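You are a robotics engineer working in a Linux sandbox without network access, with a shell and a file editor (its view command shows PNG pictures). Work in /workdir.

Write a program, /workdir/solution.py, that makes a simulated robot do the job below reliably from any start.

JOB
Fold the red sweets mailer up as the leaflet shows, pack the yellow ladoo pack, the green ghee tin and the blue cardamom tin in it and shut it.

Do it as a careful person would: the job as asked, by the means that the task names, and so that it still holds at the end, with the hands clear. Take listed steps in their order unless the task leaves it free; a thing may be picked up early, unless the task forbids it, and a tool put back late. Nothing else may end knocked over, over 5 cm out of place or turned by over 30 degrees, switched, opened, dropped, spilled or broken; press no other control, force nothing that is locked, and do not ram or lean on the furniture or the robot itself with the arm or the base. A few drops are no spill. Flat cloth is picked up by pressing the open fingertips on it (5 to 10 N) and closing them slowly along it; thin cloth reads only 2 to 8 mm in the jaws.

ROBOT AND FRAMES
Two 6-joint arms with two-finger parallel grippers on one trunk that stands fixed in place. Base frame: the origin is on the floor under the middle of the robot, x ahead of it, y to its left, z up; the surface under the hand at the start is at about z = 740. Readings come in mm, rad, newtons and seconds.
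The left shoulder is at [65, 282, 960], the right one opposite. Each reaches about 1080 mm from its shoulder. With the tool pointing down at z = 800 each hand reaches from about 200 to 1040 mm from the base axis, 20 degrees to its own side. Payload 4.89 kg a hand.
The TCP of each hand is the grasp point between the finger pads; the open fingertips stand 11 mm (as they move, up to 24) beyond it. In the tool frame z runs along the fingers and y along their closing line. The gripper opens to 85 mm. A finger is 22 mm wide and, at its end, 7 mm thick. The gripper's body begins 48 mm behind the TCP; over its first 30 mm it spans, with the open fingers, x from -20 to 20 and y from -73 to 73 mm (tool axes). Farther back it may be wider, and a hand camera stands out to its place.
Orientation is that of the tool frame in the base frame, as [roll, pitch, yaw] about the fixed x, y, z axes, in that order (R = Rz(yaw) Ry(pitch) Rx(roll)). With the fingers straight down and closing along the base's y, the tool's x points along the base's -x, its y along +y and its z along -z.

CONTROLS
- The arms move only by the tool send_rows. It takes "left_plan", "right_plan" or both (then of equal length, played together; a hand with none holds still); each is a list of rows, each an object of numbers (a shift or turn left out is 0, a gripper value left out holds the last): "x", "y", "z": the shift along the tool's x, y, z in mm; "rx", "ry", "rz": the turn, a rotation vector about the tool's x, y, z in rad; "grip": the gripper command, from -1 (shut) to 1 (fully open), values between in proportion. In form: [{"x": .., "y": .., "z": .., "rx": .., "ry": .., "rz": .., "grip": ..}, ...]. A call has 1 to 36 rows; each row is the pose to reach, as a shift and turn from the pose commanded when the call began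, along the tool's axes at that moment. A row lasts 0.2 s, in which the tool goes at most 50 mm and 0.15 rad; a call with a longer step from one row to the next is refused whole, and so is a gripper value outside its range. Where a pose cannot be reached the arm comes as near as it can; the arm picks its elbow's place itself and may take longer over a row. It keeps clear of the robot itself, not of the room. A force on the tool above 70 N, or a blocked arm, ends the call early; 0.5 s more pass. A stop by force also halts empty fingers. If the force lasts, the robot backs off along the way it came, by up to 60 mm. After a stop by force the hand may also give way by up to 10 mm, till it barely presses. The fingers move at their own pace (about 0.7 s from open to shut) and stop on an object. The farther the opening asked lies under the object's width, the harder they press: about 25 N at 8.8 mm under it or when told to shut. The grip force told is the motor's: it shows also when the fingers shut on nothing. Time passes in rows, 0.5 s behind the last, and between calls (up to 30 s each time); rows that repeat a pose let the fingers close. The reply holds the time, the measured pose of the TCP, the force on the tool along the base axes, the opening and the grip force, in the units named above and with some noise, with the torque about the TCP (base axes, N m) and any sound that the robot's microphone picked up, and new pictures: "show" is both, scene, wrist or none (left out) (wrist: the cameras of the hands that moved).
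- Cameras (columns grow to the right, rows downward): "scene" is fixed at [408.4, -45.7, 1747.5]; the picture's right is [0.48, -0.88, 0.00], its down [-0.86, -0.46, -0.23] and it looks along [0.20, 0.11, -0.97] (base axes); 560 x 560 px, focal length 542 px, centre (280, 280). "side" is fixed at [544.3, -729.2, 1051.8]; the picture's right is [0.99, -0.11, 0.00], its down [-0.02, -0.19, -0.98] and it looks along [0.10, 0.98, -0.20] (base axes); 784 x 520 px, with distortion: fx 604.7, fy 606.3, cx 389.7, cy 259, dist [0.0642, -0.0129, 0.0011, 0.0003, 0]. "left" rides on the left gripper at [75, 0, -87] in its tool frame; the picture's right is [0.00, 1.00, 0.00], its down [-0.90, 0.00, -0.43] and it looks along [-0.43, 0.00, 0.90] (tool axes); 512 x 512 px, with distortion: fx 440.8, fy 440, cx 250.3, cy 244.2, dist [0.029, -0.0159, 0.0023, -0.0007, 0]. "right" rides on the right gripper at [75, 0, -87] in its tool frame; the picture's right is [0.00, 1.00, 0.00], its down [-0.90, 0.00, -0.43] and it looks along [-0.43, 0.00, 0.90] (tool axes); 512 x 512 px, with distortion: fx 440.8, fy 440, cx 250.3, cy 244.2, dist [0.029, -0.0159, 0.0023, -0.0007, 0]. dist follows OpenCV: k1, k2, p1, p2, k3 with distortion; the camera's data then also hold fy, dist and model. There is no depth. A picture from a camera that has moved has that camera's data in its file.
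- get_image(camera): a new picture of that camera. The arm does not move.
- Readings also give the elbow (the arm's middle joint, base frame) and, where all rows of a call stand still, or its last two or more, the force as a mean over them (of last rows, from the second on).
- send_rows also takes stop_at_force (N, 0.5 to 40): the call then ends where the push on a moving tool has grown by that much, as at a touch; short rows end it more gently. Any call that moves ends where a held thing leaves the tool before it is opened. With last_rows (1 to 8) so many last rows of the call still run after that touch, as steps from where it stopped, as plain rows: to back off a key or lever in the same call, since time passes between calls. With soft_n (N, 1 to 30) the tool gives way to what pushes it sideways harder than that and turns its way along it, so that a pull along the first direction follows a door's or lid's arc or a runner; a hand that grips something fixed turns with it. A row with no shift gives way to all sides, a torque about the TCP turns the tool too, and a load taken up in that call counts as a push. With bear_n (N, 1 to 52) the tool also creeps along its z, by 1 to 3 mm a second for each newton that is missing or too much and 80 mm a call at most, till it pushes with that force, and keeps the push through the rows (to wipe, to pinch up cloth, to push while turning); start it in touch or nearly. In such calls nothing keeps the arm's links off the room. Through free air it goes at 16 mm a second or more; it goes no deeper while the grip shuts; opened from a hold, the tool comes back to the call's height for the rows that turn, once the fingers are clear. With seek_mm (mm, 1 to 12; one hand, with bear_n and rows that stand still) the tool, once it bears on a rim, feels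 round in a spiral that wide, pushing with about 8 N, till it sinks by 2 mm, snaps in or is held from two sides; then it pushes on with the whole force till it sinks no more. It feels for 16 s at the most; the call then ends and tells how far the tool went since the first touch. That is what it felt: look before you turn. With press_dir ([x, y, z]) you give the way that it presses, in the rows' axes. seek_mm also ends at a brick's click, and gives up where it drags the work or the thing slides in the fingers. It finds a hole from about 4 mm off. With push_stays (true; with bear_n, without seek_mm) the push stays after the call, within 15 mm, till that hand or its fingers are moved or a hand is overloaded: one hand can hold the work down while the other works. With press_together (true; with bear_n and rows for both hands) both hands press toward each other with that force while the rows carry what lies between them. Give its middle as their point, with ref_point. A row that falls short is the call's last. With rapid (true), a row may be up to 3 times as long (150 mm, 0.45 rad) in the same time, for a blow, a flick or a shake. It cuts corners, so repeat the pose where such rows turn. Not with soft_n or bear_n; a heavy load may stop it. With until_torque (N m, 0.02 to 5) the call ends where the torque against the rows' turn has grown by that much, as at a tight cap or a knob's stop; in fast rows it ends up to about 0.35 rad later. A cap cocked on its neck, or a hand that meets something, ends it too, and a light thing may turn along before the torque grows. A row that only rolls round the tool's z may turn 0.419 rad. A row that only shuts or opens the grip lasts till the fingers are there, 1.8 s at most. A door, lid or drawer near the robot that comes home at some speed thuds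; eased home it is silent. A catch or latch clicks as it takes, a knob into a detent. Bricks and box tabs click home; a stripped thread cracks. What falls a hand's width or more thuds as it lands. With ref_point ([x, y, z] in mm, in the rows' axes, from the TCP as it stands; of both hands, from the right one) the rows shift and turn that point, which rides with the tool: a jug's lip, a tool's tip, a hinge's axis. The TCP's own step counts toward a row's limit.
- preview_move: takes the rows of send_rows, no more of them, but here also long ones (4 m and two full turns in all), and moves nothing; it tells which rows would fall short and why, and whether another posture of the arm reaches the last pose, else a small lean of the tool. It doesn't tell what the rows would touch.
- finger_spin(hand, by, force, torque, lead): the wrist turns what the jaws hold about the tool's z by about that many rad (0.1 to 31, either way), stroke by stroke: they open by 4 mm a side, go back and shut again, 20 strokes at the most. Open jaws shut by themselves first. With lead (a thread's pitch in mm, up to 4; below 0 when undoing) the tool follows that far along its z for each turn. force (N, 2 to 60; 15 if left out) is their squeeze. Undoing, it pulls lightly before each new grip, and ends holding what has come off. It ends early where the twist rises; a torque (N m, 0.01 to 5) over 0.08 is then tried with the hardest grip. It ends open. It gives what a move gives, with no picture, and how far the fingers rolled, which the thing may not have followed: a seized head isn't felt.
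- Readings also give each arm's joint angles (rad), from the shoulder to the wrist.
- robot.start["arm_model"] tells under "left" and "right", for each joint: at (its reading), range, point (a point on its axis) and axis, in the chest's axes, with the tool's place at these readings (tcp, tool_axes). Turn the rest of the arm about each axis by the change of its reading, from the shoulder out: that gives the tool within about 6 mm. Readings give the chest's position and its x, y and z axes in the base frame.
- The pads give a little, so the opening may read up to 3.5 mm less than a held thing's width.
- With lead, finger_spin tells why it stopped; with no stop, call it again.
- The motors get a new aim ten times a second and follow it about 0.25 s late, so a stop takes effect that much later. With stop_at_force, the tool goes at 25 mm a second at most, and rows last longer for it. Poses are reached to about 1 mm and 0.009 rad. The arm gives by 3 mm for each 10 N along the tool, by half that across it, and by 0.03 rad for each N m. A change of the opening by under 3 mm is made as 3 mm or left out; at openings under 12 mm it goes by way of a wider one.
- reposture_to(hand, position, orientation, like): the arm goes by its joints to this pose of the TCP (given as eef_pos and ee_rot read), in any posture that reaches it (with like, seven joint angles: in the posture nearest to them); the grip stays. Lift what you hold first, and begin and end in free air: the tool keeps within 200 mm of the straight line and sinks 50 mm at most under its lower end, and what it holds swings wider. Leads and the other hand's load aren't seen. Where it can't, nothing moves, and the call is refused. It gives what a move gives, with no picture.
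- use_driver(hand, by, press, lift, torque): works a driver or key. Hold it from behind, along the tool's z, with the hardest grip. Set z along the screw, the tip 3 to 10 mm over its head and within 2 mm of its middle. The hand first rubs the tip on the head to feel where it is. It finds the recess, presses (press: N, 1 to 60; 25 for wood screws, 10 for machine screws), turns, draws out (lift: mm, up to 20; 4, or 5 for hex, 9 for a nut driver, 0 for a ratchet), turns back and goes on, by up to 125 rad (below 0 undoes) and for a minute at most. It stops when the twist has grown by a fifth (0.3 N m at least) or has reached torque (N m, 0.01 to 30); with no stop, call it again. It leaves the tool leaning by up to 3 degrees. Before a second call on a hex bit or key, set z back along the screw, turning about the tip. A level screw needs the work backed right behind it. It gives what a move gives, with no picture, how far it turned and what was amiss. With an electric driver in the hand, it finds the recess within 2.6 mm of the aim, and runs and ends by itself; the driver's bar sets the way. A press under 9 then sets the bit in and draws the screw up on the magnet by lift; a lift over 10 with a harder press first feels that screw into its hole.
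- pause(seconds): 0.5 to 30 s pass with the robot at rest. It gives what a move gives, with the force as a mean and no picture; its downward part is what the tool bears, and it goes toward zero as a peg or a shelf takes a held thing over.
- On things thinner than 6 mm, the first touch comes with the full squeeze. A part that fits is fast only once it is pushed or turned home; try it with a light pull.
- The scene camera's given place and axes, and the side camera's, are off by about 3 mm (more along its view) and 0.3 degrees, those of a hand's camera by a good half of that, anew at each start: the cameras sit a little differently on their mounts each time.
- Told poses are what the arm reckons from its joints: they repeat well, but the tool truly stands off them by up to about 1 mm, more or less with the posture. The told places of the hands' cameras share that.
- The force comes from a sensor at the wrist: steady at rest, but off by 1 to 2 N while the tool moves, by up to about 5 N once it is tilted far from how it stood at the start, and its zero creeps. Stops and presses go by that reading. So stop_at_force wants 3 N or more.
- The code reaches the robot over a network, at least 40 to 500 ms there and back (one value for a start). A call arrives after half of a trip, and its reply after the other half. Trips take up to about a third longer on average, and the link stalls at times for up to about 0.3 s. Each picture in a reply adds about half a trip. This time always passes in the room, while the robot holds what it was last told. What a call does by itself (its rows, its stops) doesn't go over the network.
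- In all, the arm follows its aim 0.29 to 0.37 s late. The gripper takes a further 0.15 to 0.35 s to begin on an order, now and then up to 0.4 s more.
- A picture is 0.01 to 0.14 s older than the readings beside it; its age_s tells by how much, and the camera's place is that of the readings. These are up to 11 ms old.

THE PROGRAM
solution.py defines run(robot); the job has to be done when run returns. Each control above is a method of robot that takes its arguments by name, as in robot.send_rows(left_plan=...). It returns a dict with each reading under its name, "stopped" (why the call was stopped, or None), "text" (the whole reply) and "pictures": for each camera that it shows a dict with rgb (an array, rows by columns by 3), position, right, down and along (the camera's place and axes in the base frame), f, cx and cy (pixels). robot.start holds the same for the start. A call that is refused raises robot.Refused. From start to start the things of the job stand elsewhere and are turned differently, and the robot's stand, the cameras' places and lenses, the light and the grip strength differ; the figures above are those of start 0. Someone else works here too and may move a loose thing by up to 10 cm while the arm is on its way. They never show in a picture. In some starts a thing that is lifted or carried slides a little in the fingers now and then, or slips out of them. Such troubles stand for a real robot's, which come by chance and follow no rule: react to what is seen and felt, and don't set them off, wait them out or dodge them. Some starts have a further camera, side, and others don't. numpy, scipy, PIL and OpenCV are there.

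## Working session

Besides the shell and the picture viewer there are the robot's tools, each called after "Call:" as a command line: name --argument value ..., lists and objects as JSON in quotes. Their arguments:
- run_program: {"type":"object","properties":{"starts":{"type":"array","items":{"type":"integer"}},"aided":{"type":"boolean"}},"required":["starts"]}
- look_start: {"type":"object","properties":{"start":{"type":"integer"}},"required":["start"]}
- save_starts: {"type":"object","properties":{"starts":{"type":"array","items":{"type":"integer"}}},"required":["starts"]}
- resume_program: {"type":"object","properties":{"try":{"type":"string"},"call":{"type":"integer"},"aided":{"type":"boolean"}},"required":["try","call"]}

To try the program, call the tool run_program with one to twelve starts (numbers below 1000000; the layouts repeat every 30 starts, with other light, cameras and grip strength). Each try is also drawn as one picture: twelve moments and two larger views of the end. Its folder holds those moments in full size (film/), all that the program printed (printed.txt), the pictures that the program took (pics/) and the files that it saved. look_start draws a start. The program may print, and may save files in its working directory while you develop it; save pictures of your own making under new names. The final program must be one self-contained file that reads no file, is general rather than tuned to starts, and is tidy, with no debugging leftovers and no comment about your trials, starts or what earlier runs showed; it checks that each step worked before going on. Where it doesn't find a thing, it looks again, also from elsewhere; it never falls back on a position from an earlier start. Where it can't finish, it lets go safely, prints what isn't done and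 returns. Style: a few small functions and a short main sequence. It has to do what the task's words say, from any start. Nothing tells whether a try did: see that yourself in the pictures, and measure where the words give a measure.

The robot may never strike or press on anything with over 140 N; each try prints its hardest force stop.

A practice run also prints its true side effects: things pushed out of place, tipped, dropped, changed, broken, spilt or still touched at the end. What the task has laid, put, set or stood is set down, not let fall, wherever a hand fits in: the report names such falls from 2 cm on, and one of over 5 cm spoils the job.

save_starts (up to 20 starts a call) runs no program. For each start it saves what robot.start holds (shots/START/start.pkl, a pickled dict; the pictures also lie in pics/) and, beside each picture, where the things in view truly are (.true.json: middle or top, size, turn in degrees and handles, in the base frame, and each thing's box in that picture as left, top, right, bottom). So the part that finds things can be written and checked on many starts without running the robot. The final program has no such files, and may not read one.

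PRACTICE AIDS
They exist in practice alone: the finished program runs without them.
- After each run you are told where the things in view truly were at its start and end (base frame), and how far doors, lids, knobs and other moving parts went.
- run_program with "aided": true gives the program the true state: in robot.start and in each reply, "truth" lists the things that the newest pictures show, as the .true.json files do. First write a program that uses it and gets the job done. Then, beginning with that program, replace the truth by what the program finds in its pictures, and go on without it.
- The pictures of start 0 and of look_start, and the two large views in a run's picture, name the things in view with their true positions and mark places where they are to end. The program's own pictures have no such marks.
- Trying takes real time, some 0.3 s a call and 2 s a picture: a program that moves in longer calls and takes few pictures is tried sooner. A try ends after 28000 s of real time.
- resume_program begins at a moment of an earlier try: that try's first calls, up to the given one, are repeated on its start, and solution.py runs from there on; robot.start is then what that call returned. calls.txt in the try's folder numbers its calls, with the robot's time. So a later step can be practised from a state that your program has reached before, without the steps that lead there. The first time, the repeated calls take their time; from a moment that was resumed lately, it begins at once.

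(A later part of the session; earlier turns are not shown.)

```bash
cd /workdir; cat src/a_core.py src/b_see.py
```

```text
"""Fold the red sweets mailer, pack the three goods in it and shut it.

Lengths are in mm, angles in degrees, forces in N. The mailer's frame has its
origin on the board under the middle of the floor panel, X toward the lid,
Y to the left and Z up. A side is +1 (left) or -1 (right).
"""
import re
from collections import namedtuple

import cv2
import numpy as np
from scipy.ndimage import map_coordinates
from scipy.optimize import least_squares
from scipy.spatial.transform import Rotation

LEFT, RIGHT = 1, -1
HAND = {LEFT: "left", RIGHT: "right"}
X, Y, Z = np.eye(3)
OPEN = 85.0
CLEAR = 130          # TCP height over the board that clears the tray's walls
TABLE, BOARD = 740.0, 752.0      # heights of their tops
STIFFNESS = 3.2      # N per mm of an arm that pushes on something rigid

Pose = namedtuple("Pose", "p R gap")


class GiveUp(Exception):
    """The job can't be finished."""


def tries(failure, count=3):
    """Count the tries at a step, and give up when they are used up."""
    yield from range(count)
    raise GiveUp(failure)


def sin(deg):
    return np.sin(np.radians(deg))


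def cos(deg):
    return np.cos(np.radians(deg))


def unit(v):
    return np.asarray(v, float) / np.linalg.norm(v)


def turn(axis, deg):
    return Rotation.from_rotvec(unit(axis) * np.radians(deg)).as_matrix()


def wrap(deg, period=360):
    return (deg + period / 2) % period - period / 2


def tool_axes(camera=-X, toward=X, lean=0.0):
    """Fingers down, hand camera on the given side, wrist leaning toward a direction."""
    return turn(np.cross(Z, toward), lean) @ np.column_stack([camera, np.cross(-Z, camera), -Z])


def fingertip(gap, finger=0):
    """In the tool frame: the inner edge of a fingertip (+1, -1), or the middle between both (0)."""
    return np.array([0, finger * gap / 2, np.sqrt(57.15 ** 2 - (gap / 2 - 5.5) ** 2) - 32.4])


def shifted(pose, by):
    return pose._replace(p=pose.p + by)


class Frame:
    """An upright frame, given in the base frame."""

    def __init__(self, origin, yaw):
        self.origin, self.yaw, self.R = np.array(origin, float), yaw, turn(Z, yaw)

    def world(self, points):
        return np.asarray(points, float) @ self.R.T + self.origin

    def local(self, points):
        return (np.asarray(points, float) - self.origin) @ self.R

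    def pose(self, point, axes, gap=0.0, part=None):
        """The hand's pose that puts a part of it (by default its tips) at a point."""
        R = self.R @ axes
        return Pose(self.world(point) - R @ (fingertip(gap) if part is None else part), R, gap)


class Arms:
    """Sends paths of absolute poses and keeps track of what was commanded."""

    def __init__(self, robot):
        self.robot, self.reply = robot, robot.start
        self.aim = {s: self.pose(s) for s in HAND}
        self.mount = {s: np.zeros(6) for s in HAND}      # corrections to the hand cameras: shift, and turn in mrad
        self.clicks = 0

    def look(self, side):
        reply = self.robot.get_image(camera=HAND[side])
        self.clicks += reply["text"].count("click")
        return View(reply["pictures"][HAND[side]], self.mount[side])

    def pose(self, side):
        read = lambda name: self.reply[f"{HAND[side]}_{name}"]
        return Pose(np.array(read("eef_pos"), float), Rotation.from_euler("xyz", read("ee_rot")).as_matrix(),
                    float(np.clip(read("finger_gap"), 0, OPEN)))

    def force(self, side):
        name = HAND[side]
        return np.array(self.reply.get(f"{name}_mean force", self.reply[f"{name}_contact_force"]), float)

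    def _steps(self, paths, step):
        """Cut the paths into rows of the same number for all hands."""
        rows = {s: [self.aim[s]] for s in paths}
        for goals in zip(*paths.values()):
            legs = {s: (rows[s][-1], b, Rotation.from_matrix(rows[s][-1].R.T @ b.R)) for s, b in zip(paths, goals)}
            n = max(int(max(np.linalg.norm(b.p - a.p) / step, spin.magnitude() / 0.14) - 1e-3) + 1
                    for a, b, spin in legs.values())
            for s, (a, b, spin) in legs.items():
                rows[s] += [Pose(a.p + (b.p - a.p) * k / n, a.R @ Rotation.from_rotvec(spin.as_rotvec() * k / n).as_matrix(), b.gap)
                            for k in range(1, n + 1)]
        return {s: r[1:] for s, r in rows.items()}

    def _plan(self, side, poses):
        p, R, _ = self.aim[side]
        return [dict(zip(("x", "y", "z", "rx", "ry", "rz", "grip"), map(float, (
            *R.T @ (q.p - p), *Rotation.from_matrix(R.T @ q.R).as_rotvec(), 2 * q.gap / OPEN - 1)))) for q in poses]

    def move(self, paths, step=10, wait=0, **options):
        """Follow {side: [poses]} at step mm a row, then stand for wait rows. False if a touch ended it."""
        rows = {s: r + r[-1:] * wait for s, r in self._steps(paths, step).items()}
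        while any(rows.values()):
            part = {s: r[:36] for s, r in rows.items()}
            self.reply = self.robot.send_rows(**{f"{HAND[s]}_plan": self._plan(s, r) for s, r in part.items()}, **options)
            stop, text = self.reply["stopped"], self.reply["text"]
            self.clicks += text.count("click")
            for s, r in part.items():
                self.aim[s] = self.pose(s)._replace(gap=r[-1].gap) if stop or "bear_n" in options or "out of reach" in text else r[-1]
            if "out of reach" in text:
                raise GiveUp("a hand can't reach its place")
            if stop and "left the tool" not in stop:
                if "stop_at_force" in options:
                    return False
                raise GiveUp(f"a hand was stopped on its way ({stop})")
            done = int(re.search(r"stopped in row (\d+)", text).group(1)) if stop else 36
            rows = {s: r[done:] for s, r in rows.items()}
            if stop and any(rows.values()):
                rows = self._steps(rows, step)
        return True

    def travel(self, paths, step=45, wait=1):
        """Move through free air, and take up from the pose that was reached."""
        self.move(paths, step, wait)
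        for s in paths:
            self.aim[s] = self.pose(s)._replace(gap=self.aim[s].gap)

    def hop(self, goals, height=CLEAR, wait=1):
        """Bring hands to {side: pose}: straight up to a height over the board, across, and straight down."""
        above = lambda pose: shifted(pose, Z * max(0, BOARD + height - pose.p[2]))
        heading = lambda pose: np.degrees(np.arctan2(-pose.R[1, 0], -pose.R[0, 0]))
        paths = {s: [above(self.aim[s]), above(goal), goal] for s, goal in goals.items()}
        if any(abs(heading(a) - heading(b)) > 150 for a, b, _ in paths.values()):    # roll away from the wrist's limit
            paths = {s: [a, Pose((a.p + b.p) / 2, tool_axes(), b.gap), b, c] for s, (a, b, c) in paths.items()}
        self.travel(paths, wait=wait)

    def touch(self, side, way, force=3.0, step=1.5):
        """Move by a vector until the hand meets something. True if it did."""
        return not self.move({side: [shifted(self.aim[side], way)]}, step, stop_at_force=force)

    def lean_on(self, side, direction, force, idle, first, tries=7):
        """Step along a direction until the hand, at rest, pushes with about a force. Returns the push."""
        step = first
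        for _ in range(tries):
            self.move({side: [shifted(self.aim[side], step * direction)]}, wait=2)
            push = (idle - self.force(side)) @ direction
            if abs(push - force) < 1:
                break
            step = min(1.5, (force - push) / STIFFNESS)
        return push

    def bear(self, side, direction, force, path=None, step=10, wait=0, **options):
        """Push with a force along a direction, standing still or following a path."""
        along = self.aim[side].R.T @ direction
        self.move({side: path or [self.aim[side]]}, step, wait, bear_n=force, press_dir=along.tolist(), **options)


# ---------------------------------------------------------------- seeing

BOARD_HALF = np.array([220, 340])
RED, YELLOW = -0.28, 0.42        # limits on View.green
GRID = np.stack(np.broadcast_arrays(*np.ix_(np.arange(100, 1150, 3.0), np.arange(-600, 750, 3.0)), BOARD), -1)
# The left half of the flat blank's outline, from the front wall round to the tuck flap.
BLANK = np.array([(-122, 0), (-122, 90), (-119.5, 92), (-117.5, 119.5), (-103.5, 144.5), (-60, 144.5), (-60, 156), (-55.7, 158),
                  (-52.7, 223.6), (52.7, 223.6), (55.7, 158), (60, 156), (60, 144.5), (103.5, 144.5), (117.5, 119.5), (119.5, 90),
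                  (124, 87), (129.5, 100), (147, 119), (172, 135.3), (210, 135.3), (229, 82), (237, 82), (237, 76.7), (274, 76.7),
                  (286, 70.5), (292.5, 57), (292.5, 0)])


def outline(corners, height, sides=(1, -1)):
    """Points along one half of an outline and its mirror image: rows of X, Y, height and outward normal."""
    rows = [(*(a + (b - a) * t), height, *unit((a[1] - b[1], b[0] - a[0])))
            for a, b in zip(corners, corners[1:]) for n in [np.linalg.norm(b - a)] for t in np.arange(2, n - 1, 3) / n]
    return np.vstack([np.array(rows) * (1, s, 1, 1, s) for s in sides])


FLAT = outline(BLANK, 3)
SIDE_FLAP = {s: outline(BLANK[7:11], 3, [s]) for s in HAND}
# The foot and the two upright edges of a side wall that stands.
SIDE_FACE = {s: np.vstack([outline(np.array([(-58, 94), (58, 94)]), 0, [s]),
                           [(60 * x, s * 94.7, z, x, 0) for x in (1, -1) for z in range(5, 60, 3)]]) for s in HAND}


class View:
    """A picture of a hand's camera, as two colour contrasts that don't depend on brightness."""

    def __init__(self, picture, mount):
        self.picture, self.mount = picture, mount
        r, g, b = np.log(cv2.GaussianBlur(picture["rgb"].astype("f4"), (0, 0), 0.8) + 3).transpose(2, 0, 1)
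        self.green, self.warm, self.tint = 2 * g - r - b, r - b, r - g
        self.clear = np.ones(g.shape, bool)
        self.clear[295:, :135] = self.clear[295:, 375:] = False     # the open fingers
        self.red = red = (self.green < RED).astype("u1")
        self.to_edge = np.where(red, 0.5 - cv2.distanceTransform(red, cv2.DIST_L2, 0),
                                cv2.distanceTransform(1 - red, cv2.DIST_L2, 0) - 0.5)

    def pixels(self, points):
        cam = self.picture
        ray = (points - cam["position"]) @ np.array([cam["right"], cam["down"], cam["along"]]).T
        ray = ray + self.mount[:3] + np.cross(self.mount[3:] / 1000, ray)
        x, y = ray[..., 0] / ray[..., 2], ray[..., 1] / ray[..., 2]
        k1, k2, p1, p2, k3 = cam["dist"]
        r2 = np.minimum(x * x + y * y, 1)
        gain = 1 + r2 * (k1 + r2 * (k2 + r2 * k3))
        x, y = x * gain + 2 * p1 * x * y + p2 * (r2 + 2 * x * x), y * gain + p1 * (r2 + 2 * y * y) + 2 * p2 * x * y
        return np.stack([cam["f"] * x + cam["cx"], cam["fy"] * y + cam["cy"]], -1)

    def on_level(self, pixels, z):
        """Roughly where the rays of some pixels meet a level."""
        cam = self.picture
        rays = (pixels - (cam["cx"], cam["cy"])) / cam["f"] @ [cam["right"], cam["down"]] + cam["along"]
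        return cam["position"][:2] + rays[:, :2] / rays[:, 2:] * (z - cam["position"][2])

    def at(self, image, points, outside=0.0):
        """The values of an image of this view where it shows some points."""
        u, v = np.moveaxis(self.pixels(points), -1, 0)
        return map_coordinates(np.where(self.clear, image, outside).astype(float), [v, u], order=1, cval=outside)


def best_match(chart, corners, yaws):
    """The frame at which a polygon best parts a chart over GRID into positive inside and negative outside."""
    best = -np.inf, None
    for yaw in yaws:
        turned = corners @ turn(Z, yaw)[:2, :2].T / 3
        low = np.floor(turned.min(0)) - 6
        shape = np.zeros((turned.max(0) - low + 7).astype(int), "u1")
        cv2.fillPoly(shape, [np.round(turned - low).astype(int)[:, ::-1]], 1)
        band = np.ones((11, 11), "u1")
        model = 2.0 * shape - cv2.dilate(shape, band) - cv2.erode(shape, band)
        score = cv2.matchTemplate(chart.astype("f4"), (model / abs(model).sum()).astype("f4"), cv2.TM_CCORR)
        spot = np.unravel_index(score.argmax(), score.shape)
        best = max(best, (score.max(), Frame(GRID[tuple((spot - low).astype(int))], yaw)), key=lambda b: b[0])
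    return best


def find_blank(views):
    chart = np.sign(sum(v.at(np.sign(RED - v.green), GRID) for v in views))
    score, box = best_match(chart, np.vstack([BLANK, BLANK[::-1] * (1, -1)]), range(-180, 180, 3))
    log("blank", score * 100)
    return fit_mailer(views, box, FLAT) if score > 0.5 else None


def find_board(views):
    """The board is the paler one of the two woods."""
    chart = 0
    for v in views:
        wood = v.at((v.green > -0.1) & (v.green < 0.33) & (v.warm > 0.15), GRID) > 0.99
        tint = v.at(v.tint, GRID) * wood
        around = cv2.blur(tint, (21, 21)) / (cv2.blur(1.0 * wood, (21, 21)) + 1e-6)
        chart = chart + np.clip((around - tint) * wood * 25, -1, 1)
    score, board = best_match(chart, BOARD_HALF * [(1, 1), (1, -1), (-1, -1), (-1, 1)], range(-12, 13))
    log("board", score * 100)
    return board if score > 0.1 else None


def fit_mailer(views, guess, edges, calibrate=False):
    """Fit the mailer's frame to the borders of red in some views; None if too little of it fits.

    With calibrate, the views are of one camera, and its mount is corrected too."""
    def misses(values, scale):
        box = Frame((*values[:2], BOARD), values[2])
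        if calibrate:
            views[0].mount[:] = values[3:]
        off = np.concatenate([v.at(v.to_edge, box.world(p)) for v, p in zip(views, points)])
        return np.concatenate([np.tanh(off / scale) * scale, values[3:]])

    points, normals = [], []
    for v in views:
        facing = ((guess.local(v.picture["position"])[:2] - edges[:, :2]) * edges[:, 3:]).sum(1) > 0
        rim = np.column_stack([edges[:, :2], np.where(facing, 0, edges[:, 2])])
        shown = v.at(v.clear, guess.world(rim)) > 0.5
        points.append(rim[shown])
        normals += list(edges[shown, 3:])
    values = np.array([*guess.origin[:2], guess.yaw] + [0.0] * 6 * calibrate)
    for scale in (15, 5, 1.5):
        values = least_squares(misses, values, args=(scale,)).x
    fits = abs(misses(values, 15)[:len(normals)]) < 1.5
    log("fit", fits.mean() * 100, (np.array(normals)[fits] ** 2).sum(0))
    found = fits.mean() > 0.55 and (np.array(normals)[fits] ** 2).sum(0).min() > 15
    return Frame((*values[:2], BOARD), values[2]) if found else None


def search_mailer(view, guess, edges):
    """The frame, up to 12 cm from a guess, at which red lies best inside some edges and not outside them."""
    shifts = np.array([(x, y, 0) for x in range(-120, 121, 6) for y in range(-120, 121, 6)])
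    normals = 5 * edges[:, 3:] @ [X, Y]

    def best_shift(frame):
        inside, outside = (view.at(view.red, frame.world(edges[:, :3] + n) + shifts[:, None]) for n in (-normals, normals))
        score = (inside - outside).mean(1)
        return score.max(), Frame(frame.origin + shifts[score.argmax()], frame.yaw)

    score, box = max((best_shift(Frame(guess.origin, guess.yaw + yaw)) for yaw in range(-30, 31, 5)), key=lambda b: b[0])
    return box if score > 0.6 else guess


# A thing to pack: its size, whether it is a tin, its place in the tray and the side of the hand camera there.
Good = namedtuple("Good", "name size round place camera")
GOODS = (Good("yellow ladoo pack", np.array([88, 46, 36]), False, (9, -3, 3), -X),
         Good("green ghee tin", np.array([46, 46, 36]), True, (2, 48.5, 3), -Y),
         Good("blue cardamom tin", np.array([40, 40, 30]), True, (4, -51.5, 3), -Y))
Solid = namedtuple("Solid", "middle axes size")
AROUND = np.array([(cos(a), sin(a)) for a in range(0, 360, 10)])


def silhouette(view, board, good, spot=None):
    """The patch of a good's colour and size, near a spot or else near the board: its hull in pixels, its middle and its turn."""
    if "blue" in good.name:      # its label and its bare lid are both cooler than the board
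        on_board = board.world([(x, y, 0) for x in range(-210, 220, 10) for y in range(-330, 340, 10)])
        green, warm = view.at(view.green, on_board, 9), view.at(view.warm, on_board)
        colour = (view.warm < np.median(np.append(warm[(green > -0.1) & (green < 0.33)], 0.4)) - 0.12) & (view.green < 0.33)
    else:
        colour = view.green > YELLOW
    mask = cv2.morphologyEx((colour & view.clear).astype("u1"), cv2.MORPH_OPEN, np.ones((3, 3), "u1"))
    near = int(4 * view.picture["f"] / (view.picture["position"][2] - BOARD)) * 2 + 1
    mask = cv2.morphologyEx(mask, cv2.MORPH_CLOSE, np.ones((near, near), "u1"))
    whole = cv2.erode(view.clear.astype("u1"), np.ones((5, 5), "u1"), borderValue=0)
    found = []
    for patch in cv2.findContours(mask, cv2.RETR_EXTERNAL, cv2.CHAIN_APPROX_SIMPLE)[0]:
        hull = cv2.convexHull(patch)[:, 0]
        middle, (a, b), yaw = cv2.minAreaRect(view.on_level(hull, BOARD + 22).astype("f4"))
        if spot is None:
            there = whole[hull[:, 1], hull[:, 0]].all() and (abs(board.local((*middle, BOARD))[:2]) < BOARD_HALF + 160).all()
        else:
            there = np.linalg.norm(middle - spot) < 35
        if there and 0.8 < max(a, b) / good.size[0] < 1.55 and 0.75 < min(a, b) / good.size[2] < 2.1:
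            miss = np.hypot(max(a, b) - 1.15 * good.size[0], min(a, b) - 1.05 * good.size[1])
            found.append((miss, (hull, np.array([*middle, BOARD + good.size[2] / 2]), yaw + 90 * (b > a))))
    return min(found, key=lambda f: f[0])[1] if found else None


def fit_good(views, board, good, spot):
    """Fit a good's shape to its silhouettes in two views; None if they don't show one and the same thing."""
    seen = [silhouette(v, board, good, spot) for v in views]
    if not all(seen):
        return None
    rim = AROUND if good.round else [(1, 1), (1, -1), (-1, 1), (-1, -1)]
    shape = np.array([(x, y, z) for x, y in rim for z in (1, -1)]) * good.size / 2
    extent = lambda pixels: (pixels @ AROUND.T).max(0)
    _, middle, yaw = seen[-1]

    def fit(roll, free):
        def solid(values):
            shift, spin = np.split(values * free, 2)
            return middle + shift, Rotation.from_rotvec(spin / 50).as_matrix() @ turn(Z, yaw) @ turn(X, roll)

        def misses(values):
            place, axes = solid(values)
            points = place + shape @ axes.T
            off = np.concatenate([extent(v.pixels(points)) - extent(s[0]) - 1.3 for v, s in zip(views, seen)])
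            return np.append(np.where(off > 0, off / 2, off), values / 30)      # shade and glare only shrink a silhouette

        best = least_squares(misses, np.zeros(6), loss="soft_l1")
        return np.abs(best.fun).mean(), solid(best.x)

    label = np.mean([(v.warm[cv2.fillPoly(0 * v.red, [s[0]], 1) > 0] < -0.15).mean() for v, s in zip(views, seen)])
    if "blue" in good.name and label > 0.25:      # so much of the label shows only where the tin lies on its side
        miss, (middle, axes) = fit(90, (1, 1, 1, 0, 0, 1))
    else:
        tilted = [(miss + 0.8, solid) for miss, solid in (fit(roll, 1) for roll in (0, -30, 30, 90))]
        miss, (middle, axes) = min([fit(0, (1, 1, 0, 0, 0, 1))] + tilted, key=lambda f: f[0])
    size, up = good.size, axes[2, 2]
    if abs(up) < 0.5 and good.round:      # it lies on its side, and its lid is warmer than its label
        ends = [middle + size[0] / 2 * Z + end * axes[:, 2] * np.arange(5, 14)[:, None] for end in (1, -1)]
        up = np.subtract(*(sum(v.at(v.tint, end).mean() for v in views) for end in ends))
    elif abs(up) < 0.5:      # the pack fits in on a narrow side too
        size, up, axes = size[[0, 2, 1]], -axes[2, 1], axes @ turn(X, 90)
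    log("good", miss * 10, middle, np.degrees(np.arccos(min(1, abs(axes[2, 2])))), size)
    return Solid(middle, axes if up > 0 else axes @ turn(X, 180), size) if miss < 4 else None
```

```bash
cd /workdir; cat src/c_place.py src/d_fold.py
```

```text
# ---------------------------------------------------------------- laying the blank square

SHOULDER = {s: np.array([60, s * 420]) for s in HAND}


def overhead(side, place, height):
    """The pose in which a hand's camera looks straight down on a place."""
    return Pose(np.array([place[0], place[1] + 31 * side, BOARD + height - 111]), tool_axes(-side * Y, side * Y, 25), OPEN)


def survey(arms, find, name):
    """Look down on the table with both hands' cameras, from more places if need be, till a thing is found."""
    for x, y in ((590, 50), (520, 150), (660, 100)):
        arms.hop({s: overhead(s, (x, y + 190 * s), 580) for s in HAND}, wait=2)
        if found := find([arms.look(s) for s in HAND]):
            return found
    raise GiveUp(f"the {name} was not found")


def calibrate(arms, box):
    """Correct the mounts of both hands' cameras by three views each of the flat blank. Returns its frame."""
    views = {s: [] for s in HAND}
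    for x, y, camera in ((30, 170, -Y), (0, 150, -X), (0, 230, Y)):
        arms.hop({s: box.pose((x, s * y, 170), tool_axes(camera * (1, s, 1)), OPEN) for s in HAND}, wait=2)
        for s in HAND:
            views[s].append(arms.look(s))
    return fit_mailer(views[LEFT], box, FLAT, calibrate=True) and fit_mailer(views[RIGHT], box, FLAT, calibrate=True)


def between(start, end, part):
    """The blank's frame part of the way from one place to another, turning about its middle."""
    yaw = start.yaw + part * wrap(end.yaw - start.yaw)
    middle = (1 - part) * start.world(60 * X) + part * end.world(60 * X)
    return Frame(middle - turn(Z, yaw) @ (60 * X), yaw)


def plan_stroke(start, end):
    """Choose how far to slide the blank in one go, and in which corner of its outline the left fingertip goes."""
    def worth(stroke):
        way, corner = stroke
        tips = {s: np.array([box.world(s * corner * (71, 149, 0))[:2] for box in way]) for s in HAND}
        reach = max(np.linalg.norm(tips[s] - SHOULDER[s], axis=1).max() for s in HAND)
        apart = min(np.linalg.norm(tips[s] + t * (SHOULDER[s] - tips[s]) - tips[-s], axis=1).min()
                    for s in HAND for t in np.linspace(0, 1, 20))
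        crossed, swing = (tips[RIGHT] - tips[LEFT])[:, 1].max(), way[-1].yaw - start.yaw
        on_ears = corner[0] * corner[1] * swing < -5      # the tips would only glance along the ears' ends
        part = (abs(swing) + np.linalg.norm(way[-1].origin - start.origin)) / 100
        return part * (0.3 if on_ears else 1) - reach / 1e4 - max(0, reach - 905, 90 - apart, crossed - 120, abs(swing) - 65)

    ways = [[between(start, end, p) for p in np.linspace(0, part, 13)] for part in (1, 0.75, 0.5, 0.35, 0.2)]
    return max(((way, np.array([x, y, 0])) for way in ways for x in (1, -1) for y in (1, -1)), key=worth)


def slide_blank(arms, start, end):
    """Catch the flat blank between two fingertips in opposite corners of its outline, and slide it toward a place."""
    way, corner = plan_stroke(start, end)
    log("corner", corner, way[0].yaw, way[-1].yaw)
    axes = tool_axes(-X if cos(way[6].yaw) > 0 else X)

    def at(box, side, play=1.5, z=0.3):
        return box.pose(side * corner * (71 + play, 149.2 + play, 0) + z * Z, axes)

    arms.hop({s: at(start, s, 9, 12) for s in HAND}, wait=2)
    arms.move({s: [at(start, s, 9)] * 2 + [at(start, s)] for s in HAND}, step=5, wait=1)
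    tell("caught")
    arms.move({s: [at(box, s) for box in way] for s in HAND}, wait=2)
    tell("slid")
    arms.travel({s: [at(way[-1], s, 5), at(way[-1], s, 5, 40)] for s in HAND}, step=15, wait=0)


def packing_place(box):
    """Where both hands reach round the lid."""
    return Frame((578, min(box.origin[1], 145), BOARD), 0)


def lay_square(arms, board):
    """Bring the blank, lid away from the robot, to where both hands reach all its flaps. Returns its frame."""
    far = np.interp(board.origin[0], (524, 684), (0, 1))
    x = board.origin[0] - 54 - 26 * far
    place = Frame((x, min(board.origin[1] + 80, np.interp(x, (465, 510), (175, 245))), BOARD), 8 * far)
    for _ in tries("the blank can't be laid square", 10):
        box = survey(arms, find_blank, "mailer")
        swept = [between(box, place, part).world(SWEPT) for part in np.linspace(0, 1, 13)]
        make_room(arms, board, swept + [place.world(WORK_ZONE), packing_place(place).world(TRAY_ZONE)])
        if np.linalg.norm(box.origin - place.origin) > 10 or abs(wrap(box.yaw - place.yaw)) > 4:
            slide_blank(arms, box, place)
        elif box := calibrate(arms, box):
            return box


# ---------------------------------------------------------------- folding the tray

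# A panel that lies flat: the hand that raises it, its outward direction, a point of its crease,
# its length from there, and the push that grips its free edge.
Flap = namedtuple("Flap", "hand out crease length push")
FRONT_WALL = Flap(RIGHT, -X, np.array([-59, -28, 0]), 63, 11.5)
BACK_EAR = {s: Flap(s, s * Y, np.array([83, s * 90, 0]), 54.5, 5) for s in HAND}
SIDE_WALL = {s: Flap(s, s * Y, np.array([0, s * 161, 0]), 62.4, 5) for s in HAND}
HOOK = 44.0          # opening of a hand that works with its outer finger alone


def keep_pressing(arms, side, force, idle):
    """Leave a hand pressing down with a force, and with none sideways."""
    arms.bear(side, -Z, force, wait=4, push_stays=True)
    slack = (arms.force(side) - idle) * (1, 1, 0) / STIFFNESS
    arms.bear(side, -Z, force, [shifted(arms.aim[side], slack)], wait=3, push_stays=True)


def hold(arms, box, side, spot, lean=20, force=28):
    """Press the mailer on the board with one hand's shut fingertips, and leave the hand there."""
    axes = tool_axes(side * Y, side * Y, lean)
    arms.hop({side: box.pose((*spot, 15), axes)}, wait=2)
    idle = arms.force(side)
    if not arms.touch(side, -16 * Z, 4, step=2.5):
        raise GiveUp("the mailer's floor is not where it was seen")
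    keep_pressing(arms, side, force, idle)


def retire(arms, box, *sides):
    """Lift hands straight up, then park them on their own sides."""
    arms.hop({s: box.pose((0, s * 230, 170), tool_axes(s * Y), arms.aim[s].gap, fingertip(OPEN)) for s in sides}, wait=0)


def sight(arms, box, side, edges=SIDE_FLAP, x=0):
    """Measure the mailer from a hand's own side, by its flat side flap or other edges. Returns its frame and the view."""
    retire(arms, box, side)
    for attempt in tries("the mailer is no longer to be seen", 5):
        arms.travel({side: [box.pose((x, side * 230, 170 + 40 * attempt), tool_axes(side * Y), OPEN)]}, wait=3)
        view = arms.look(side)
        keep(box, [view])
        if seen := fit_mailer([view], box, edges[side]):
            compare(seen)
            return seen, view
        box = search_mailer(view, box, edges[side])


def behind(box, flap, angle, lean, depth=0.0, beyond=0.0):
    """The half-open hand with its outer finger's pad behind a flap, the tip a depth past the flap's free edge."""
    axes = tool_axes(-X if flap.out[1] else flap.hand * Y, flap.out, lean)
    ray, back = flap.out * cos(angle) + Z * sin(angle), flap.out * sin(angle) - Z * cos(angle)
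    edge = flap.crease + 1.5 * (Z + back) + ray * (flap.length + beyond)
    return box.pose(edge + depth * (axes[:, 2] if angle + lean < 90 else -ray), axes, HOOK,
                    fingertip(HOOK, np.sign(axes[:, 1] @ flap.out)))


def loosen(arms, box, flap, angle, attempt):
    """Lift a flat flap by the friction of a pad on its edge, so that it stays a little off the board.

    Returns how far the edge and the board were felt from where they were seen."""
    side, inward = flap.hand, -box.R @ flap.out
    arms.hop({side: shifted(behind(box, flap, 0, 8, beyond=4), 3 * Z)}, wait=3)
    idle = arms.force(side)
    arms.lean_on(side, -Z, 1.8, idle, first=3.5)
    push = arms.lean_on(side, inward, flap.push + 1 + 1.5 * attempt, idle, first=6)
    offset = arms.aim[side].p - behind(box, flap, 0, 8).p
    felt = np.clip(offset - inward * push / STIFFNESS + 0.5 * Z, -3, 3)
    log("loosen", push, box.R.T @ offset)
    arms.move({side: [shifted(behind(box, flap, a, 8, beyond=-a * flap.push / 250), offset) for a in np.linspace(0, angle, 9)[1:]]}, step=6, wait=1)
    tell("lifted")
    arms.travel({side: [shifted(arms.aim[side], -16 * inward)]}, wait=0)
    return felt


def fold_over(arms, box, flap, end, attempt, lean=24):
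    """Loosen a flat flap, get a finger under it and fold it to an angle."""
    side, felt = flap.hand, loosen(arms, box, flap, 28, attempt)
    arms.move({side: [shifted(behind(box, flap, 0, lean, beyond=6), felt + 2.6 * Z)]}, step=12, wait=1)
    tell("loose")
    arc = [shifted(behind(box, flap, a, lean, np.clip(a / 5 + 3, 5, 13), -0.7), felt)
           for a in np.linspace(8, end, 22)]
    arms.move({side: arc[:6]}, step=12, wait=1)
    tell("hooked")
    arms.move({side: arc[6:]}, step=12, wait=2)
    tell("folded")
    arms.move({side: arc[-3:6:-2] + [shifted(arc[7], box.R @ flap.out * 15)]}, step=30)


def fold_front_ear(arms, box, side, wall=72):
    """Sweep one finger round an ear of the raised front wall, and squeeze the ear against the wall."""
    up, inner = -X * cos(wall) + Z * sin(wall), X * sin(wall) + Z * cos(wall)

    def at(depth, y, height=26, gap=36):
        point = -59 * X + 1.5 * Z + depth * inner + side * y * Y + height * up
        return box.pose(point, tool_axes(side * Y, -X, np.interp(y, (105, 140), (90 - wall, 0))), gap)

    def round_ear(a):
        reach, finger = np.interp(a, (0, 45, 80), (40, 36, 25)), np.interp(a, (70, 110), (13, 0))
        return at(reach * sin(a) - 1.5 * cos(a) - finger - 18, 101 + reach * cos(a) + 1.5 * sin(a))

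    sweep = [round_ear(a) for a in range(-10, 151, 10)] + [at(-8, 60)]
    arms.hop({side: at(-62, 141, 42)}, wait=0)
    arms.move({side: sweep[:7]}, step=12, wait=1)
    tell("50")
    arms.move({side: sweep[7:]}, step=12, wait=1)
    tell("swept")
    arms.move({side: [at(2, 58, gap=20), at(2, 58, gap=7)]}, wait=3)
    tell("squeezed")
    arms.move({side: [at(2, 58, gap=20)] * 2 + sweep[:7:-1]}, step=20)


def pinch(arms, goals, step=10):
    """Shut the jaws on card at {side: pose}. Where they miss it, open them, draw back and return False."""
    arms.move({s: [goal] for s, goal in goals.items()}, step, wait=4)
    log("gap", *[arms.pose(s).gap for s in goals])
    tell("pinched")
    held = all(arms.pose(s).gap > 1.5 for s in goals)
    if not held:
        for side in goals:
            let_go(arms, side, 30)
    return held


def raise_back_wall(arms, box):
    """Pinch the left back ear, swing the wall up by it and press the ear on the floor."""
    def at(angle, gap):
        spot = np.array([59, 90, 1.5]) + turn(Y, -angle) @ np.array([44, 0, 34])
        return box.pose(spot, tool_axes(-X, X, 58 - angle), gap, part=np.zeros(3))

    for _ in tries("the fingers miss the left back ear"):
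        box, _ = sight(arms, box, LEFT)
        arms.hop({LEFT: shifted(at(0, 40), 45 * Z)}, wait=0)
        arms.move({LEFT: [at(0, 40)]}, step=15, wait=1)
        if pinch(arms, {LEFT: at(0, 0)}):
            break
    arms.move({LEFT: [at(a, 0) for a in (*range(6, 91, 6), 92)]}, wait=1)
    tell("90")
    arms.lean_on(LEFT, -Z, 22, arms.force(LEFT), first=3)


def tilt_lid_back(arms, box, angle=55):
    """Push the upright lid back, out of the way of the side walls and the goods."""
    axes = tool_axes(-Y, -X, 28)
    arc = [box.pose((46 + 92 * sin(a), 15, 66 + 92 * cos(a) + 8 * sin(a)), axes) for a in np.linspace(-12, angle, 9)]
    arms.hop({RIGHT: arc[0]}, arc[0].p[2] + 10 - BOARD, wait=0)
    arms.move({RIGHT: arc}, step=20, wait=1)
    tell("tilted")
    arms.move({RIGHT: arc[-2:0:-2]}, step=40)


def press_ears(arms, box, side):
    """Draw the front wall upright by its ear, and hold both walls with the shut fingertips in the notch between two ears."""
    def at(wall):
        return box.pose(np.array([-54.3, side * 88, 1.5]) + turn(Y, wall) @ np.array([-48, 0, 47]), tool_axes(side * Y))

    arms.hop({side: shifted(at(62), 9 * Z)}, wait=2)
    idle = arms.force(side)
    if not arms.touch(side, -16 * Z, 3, step=2.5):
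        raise GiveUp("the front ear is not where it was seen")
    tell("on ear")
    arms.bear(side, -Z, 8, wait=3)
    sunk = (arms.aim[side].p - at(62).p) * Z
    log("sunk", sunk)
    notch = box.pose((0, side * 88, 44), tool_axes(side * Y))
    arms.bear(side, -Z, 8, [shifted(pose, sunk) for pose in [at(a) for a in range(64, 93, 2)] + [notch]], step=3, wait=3)
    tell("drawn")
    keep_pressing(arms, side, 26, idle)
    log("ears at", box.local(arms.pose(side).p) - Z * fingertip(0)[2])


def let_go(arms, side, gap=24, back=45):
    """Open the jaws and draw the hand back along its fingers."""
    opened = arms.pose(side)._replace(gap=gap)
    arms.move({side: [opened]}, wait=3)
    arms.travel({side: [shifted(opened, -back * opened.R[:, 2])]}, wait=0)


def stand_wall(arms, box, side):
    """Turn a side wall's inner half up, pinch it and carry the wall upright by it."""
    flap = SIDE_WALL[side]
    ray = lambda angle: flap.out * cos(angle) + Z * sin(angle)

    def at(outer, gap=0.0, grip=33):
        inner = 66 + 0.45 * (outer - 10)
        spot = 93.2 * flap.out + 1.5 * Z + 63 * ray(outer) + 6.9 * ray(0.63 * outer + 0.37 * inner) + grip * ray(inner)
        return shifted(box.pose(spot, tool_axes(-X, flap.out, 90 - inner), gap), felt)

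    for attempt in tries(f"the {HAND[side]} wall can't be lifted"):
        felt = loosen(arms, box, flap, 50, attempt)
        arms.move({side: [shifted(behind(box, flap, 0, 24, beyond=6), felt + 2.6 * Z)]}, step=12, wait=1)
        tell("loose")
        hook = [shifted(behind(box, flap, a, 24, a / 3 + 3, -0.7), felt) for a in range(10, 61, 10)]
        arms.move({side: hook + hook[-1:] + [at(10, 24, 37)]}, step=12)
        if pinch(arms, {side: at(10, 0, 37)}):
            break
    arms.move({side: [at(a) for a in range(16, 89, 6)]}, wait=1)
    tell("87")
    arms.move({side: [at(a) for a in (76, 64, 52)]}, wait=1)
    let_go(arms, side, 30, 40)


def roll_wall(arms, box, side, halfway=None):
    """Turn the inner half of a standing side wall over the ears and down into the tray."""
    def at(y, z, lean=20, gap=62):
        return box.pose((8, side * y, z), tool_axes(-X, side * Y, lean), gap, fingertip(gap, -side))

    def over(angle, *hand):
        y = 92 - 7 * sin(angle / 3) - 44 * sin(angle) + 1.5 * cos(angle) + 5 * (angle < 90)
        return at(y, 64.5 + 7 * cos(angle / 3) + 44 * cos(angle) + 1.5 * sin(angle), *hand)

    arms.hop({side: at(185, 92)}, 165, wait=0)
    arms.move({side: [at(140, 98), at(115, 108)] + [over(a) for a in range(0, 71, 10)]}, step=15, wait=1)
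    tell("70")
    if halfway:
        halfway()
    down = [over(*hand) for hand in ((80,), (90, 20, 56), (100, 20, 54), (110, 18, 52), (120, 15, 48), (130, 12, 43), (140, 8, 38))]
    arms.move({side: down + [at(56, 22, 0, 39.5), at(51, 6.5, 0, 44)]}, step=8, wait=1)
    tell("low")


def lock_wall(arms, box, side, clicks):
    """Pinch a rolled side wall low down, and press on its ridge with the palm till so many clicks have been heard."""
    def at(gap, z, lean=45):
        width = max(gap, 10)
        spot = (8 + lean * 0.45, side * (95 - width), z + 11 * sin(lean))
        return box.pose(spot, tool_axes(-X, -X, lean), gap, fingertip(width, -side))

    steps = [at(gap, 6.5, 0) for gap in (37, 30, 23, 16) for _ in range(3)]
    arms.move({side: steps + [at(17, 12, 0), at(17, 20), at(17, 20)]})
    idle, z = arms.force(side)[2], 20
    for attempt in tries(f"the {HAND[side]} wall doesn't lock", 5):
        for gap in (0, 15):      # the shut jaws keep the tabs over their slots, but also brake the wall
            z += 4 * (attempt > 0)
            arms.move({side: [at(gap, z)]}, wait=4)
            while (lack := 35 + 4 * attempt + idle - arms.force(side)[2]) > 2 and z > -14:
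                z -= min(lack / 3, 10)
                arms.move({side: [at(gap, z)]}, step=3, wait=2)
            log("ridge", z, arms.force(side)[2] - idle, arms.pose(side).p[2] - at(gap, 0).p[2], arms.clicks - clicks)
            tell("pressed")
        if arms.clicks >= clicks:
            break
    arms.travel({side: [at(15, 14), at(22, 14), at(22, 14), at(22, 70, 15)]}, step=15, wait=0)
    tell("let go")


def ease(arms, side, force=8):
    """Lower a pressing hand's force, but lift it hardly at all."""
    limit = arms.pose(side).p[2] + 1.5
    while (excess := arms.force(side)[2] - force) > 0.5 and arms.pose(side).p[2] < limit:
        slack = arms.force(side) * (1, 1, 0) / STIFFNESS / 2
        arms.move({side: [shifted(arms.aim[side], slack + max(0.5, excess / 2.6) * Z)]}, step=3, wait=2)
        log("ease", arms.pose(side).p[2] - limit + 1.5, arms.force(side))


def fold_flap(arms, box, side, name, spot, fold):
    """Fold a flap, again if need be, till a spot that it covered is seen not to be red. Returns the mailer's frame."""
    for attempt in tries(f"the {name} doesn't stay folded", 4):
        fold(box, attempt)
        box, view = sight(arms, box, side, x=spot[0] / 2)
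        if view.at(view.red, box.world([spot]), outside=1)[0] < 0.5:
            return box


def fold_ears(arms, box, side):
    box = fold_flap(arms, box, side, "front ear", (-68, side * 128, 30), lambda box, _: fold_front_ear(arms, box, side))
    return fold_flap(arms, box, side, "back ear", (83, side * 125, 3), lambda box, n: fold_over(arms, box, BACK_EAR[side], 170, n))


def fold_ends(arms, box):
    """Raise the front and back walls and turn their ears in. The right hand is left holding them by the right ears."""
    hold(arms, box, LEFT, (35, 14), 28, 38)
    box, _ = sight(arms, box, RIGHT)
    box = fold_flap(arms, box, RIGHT, "front wall", (-107, -45, 3), lambda box, n: fold_over(arms, box, FRONT_WALL, 142, n))
    box = fold_ears(arms, box, RIGHT)
    retire(arms, box, LEFT)
    hold(arms, box, RIGHT, (30, -25))
    box = fold_ears(arms, sight(arms, box, LEFT)[0], LEFT)
    hold(arms, box, RIGHT, (-8, -30), 15)
    raise_back_wall(arms, box)
    tilt_lid_back(arms, box)
    press_ears(arms, sight(arms, box, RIGHT)[0], RIGHT)
    let_go(arms, LEFT)
    return sight(arms, box, LEFT)[0]


def fold_side(arms, box, side, halfway=None):
    clicks = arms.clicks
    stand_wall(arms, box, side)
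    roll_wall(arms, box, side, halfway)
    lock_wall(arms, box, side, clicks + 2)
    retire(arms, box, LEFT, RIGHT)


def fold_sides(arms, box):
    """Roll both side walls over the ears and lock them. Returns about the tray's frame."""
    fold_side(arms, box, LEFT, lambda: ease(arms, RIGHT))
    hold(arms, box, LEFT, (0, 26), 19)
    box, _ = sight(arms, box, RIGHT)
    fold_side(arms, box, RIGHT)
    return box
```

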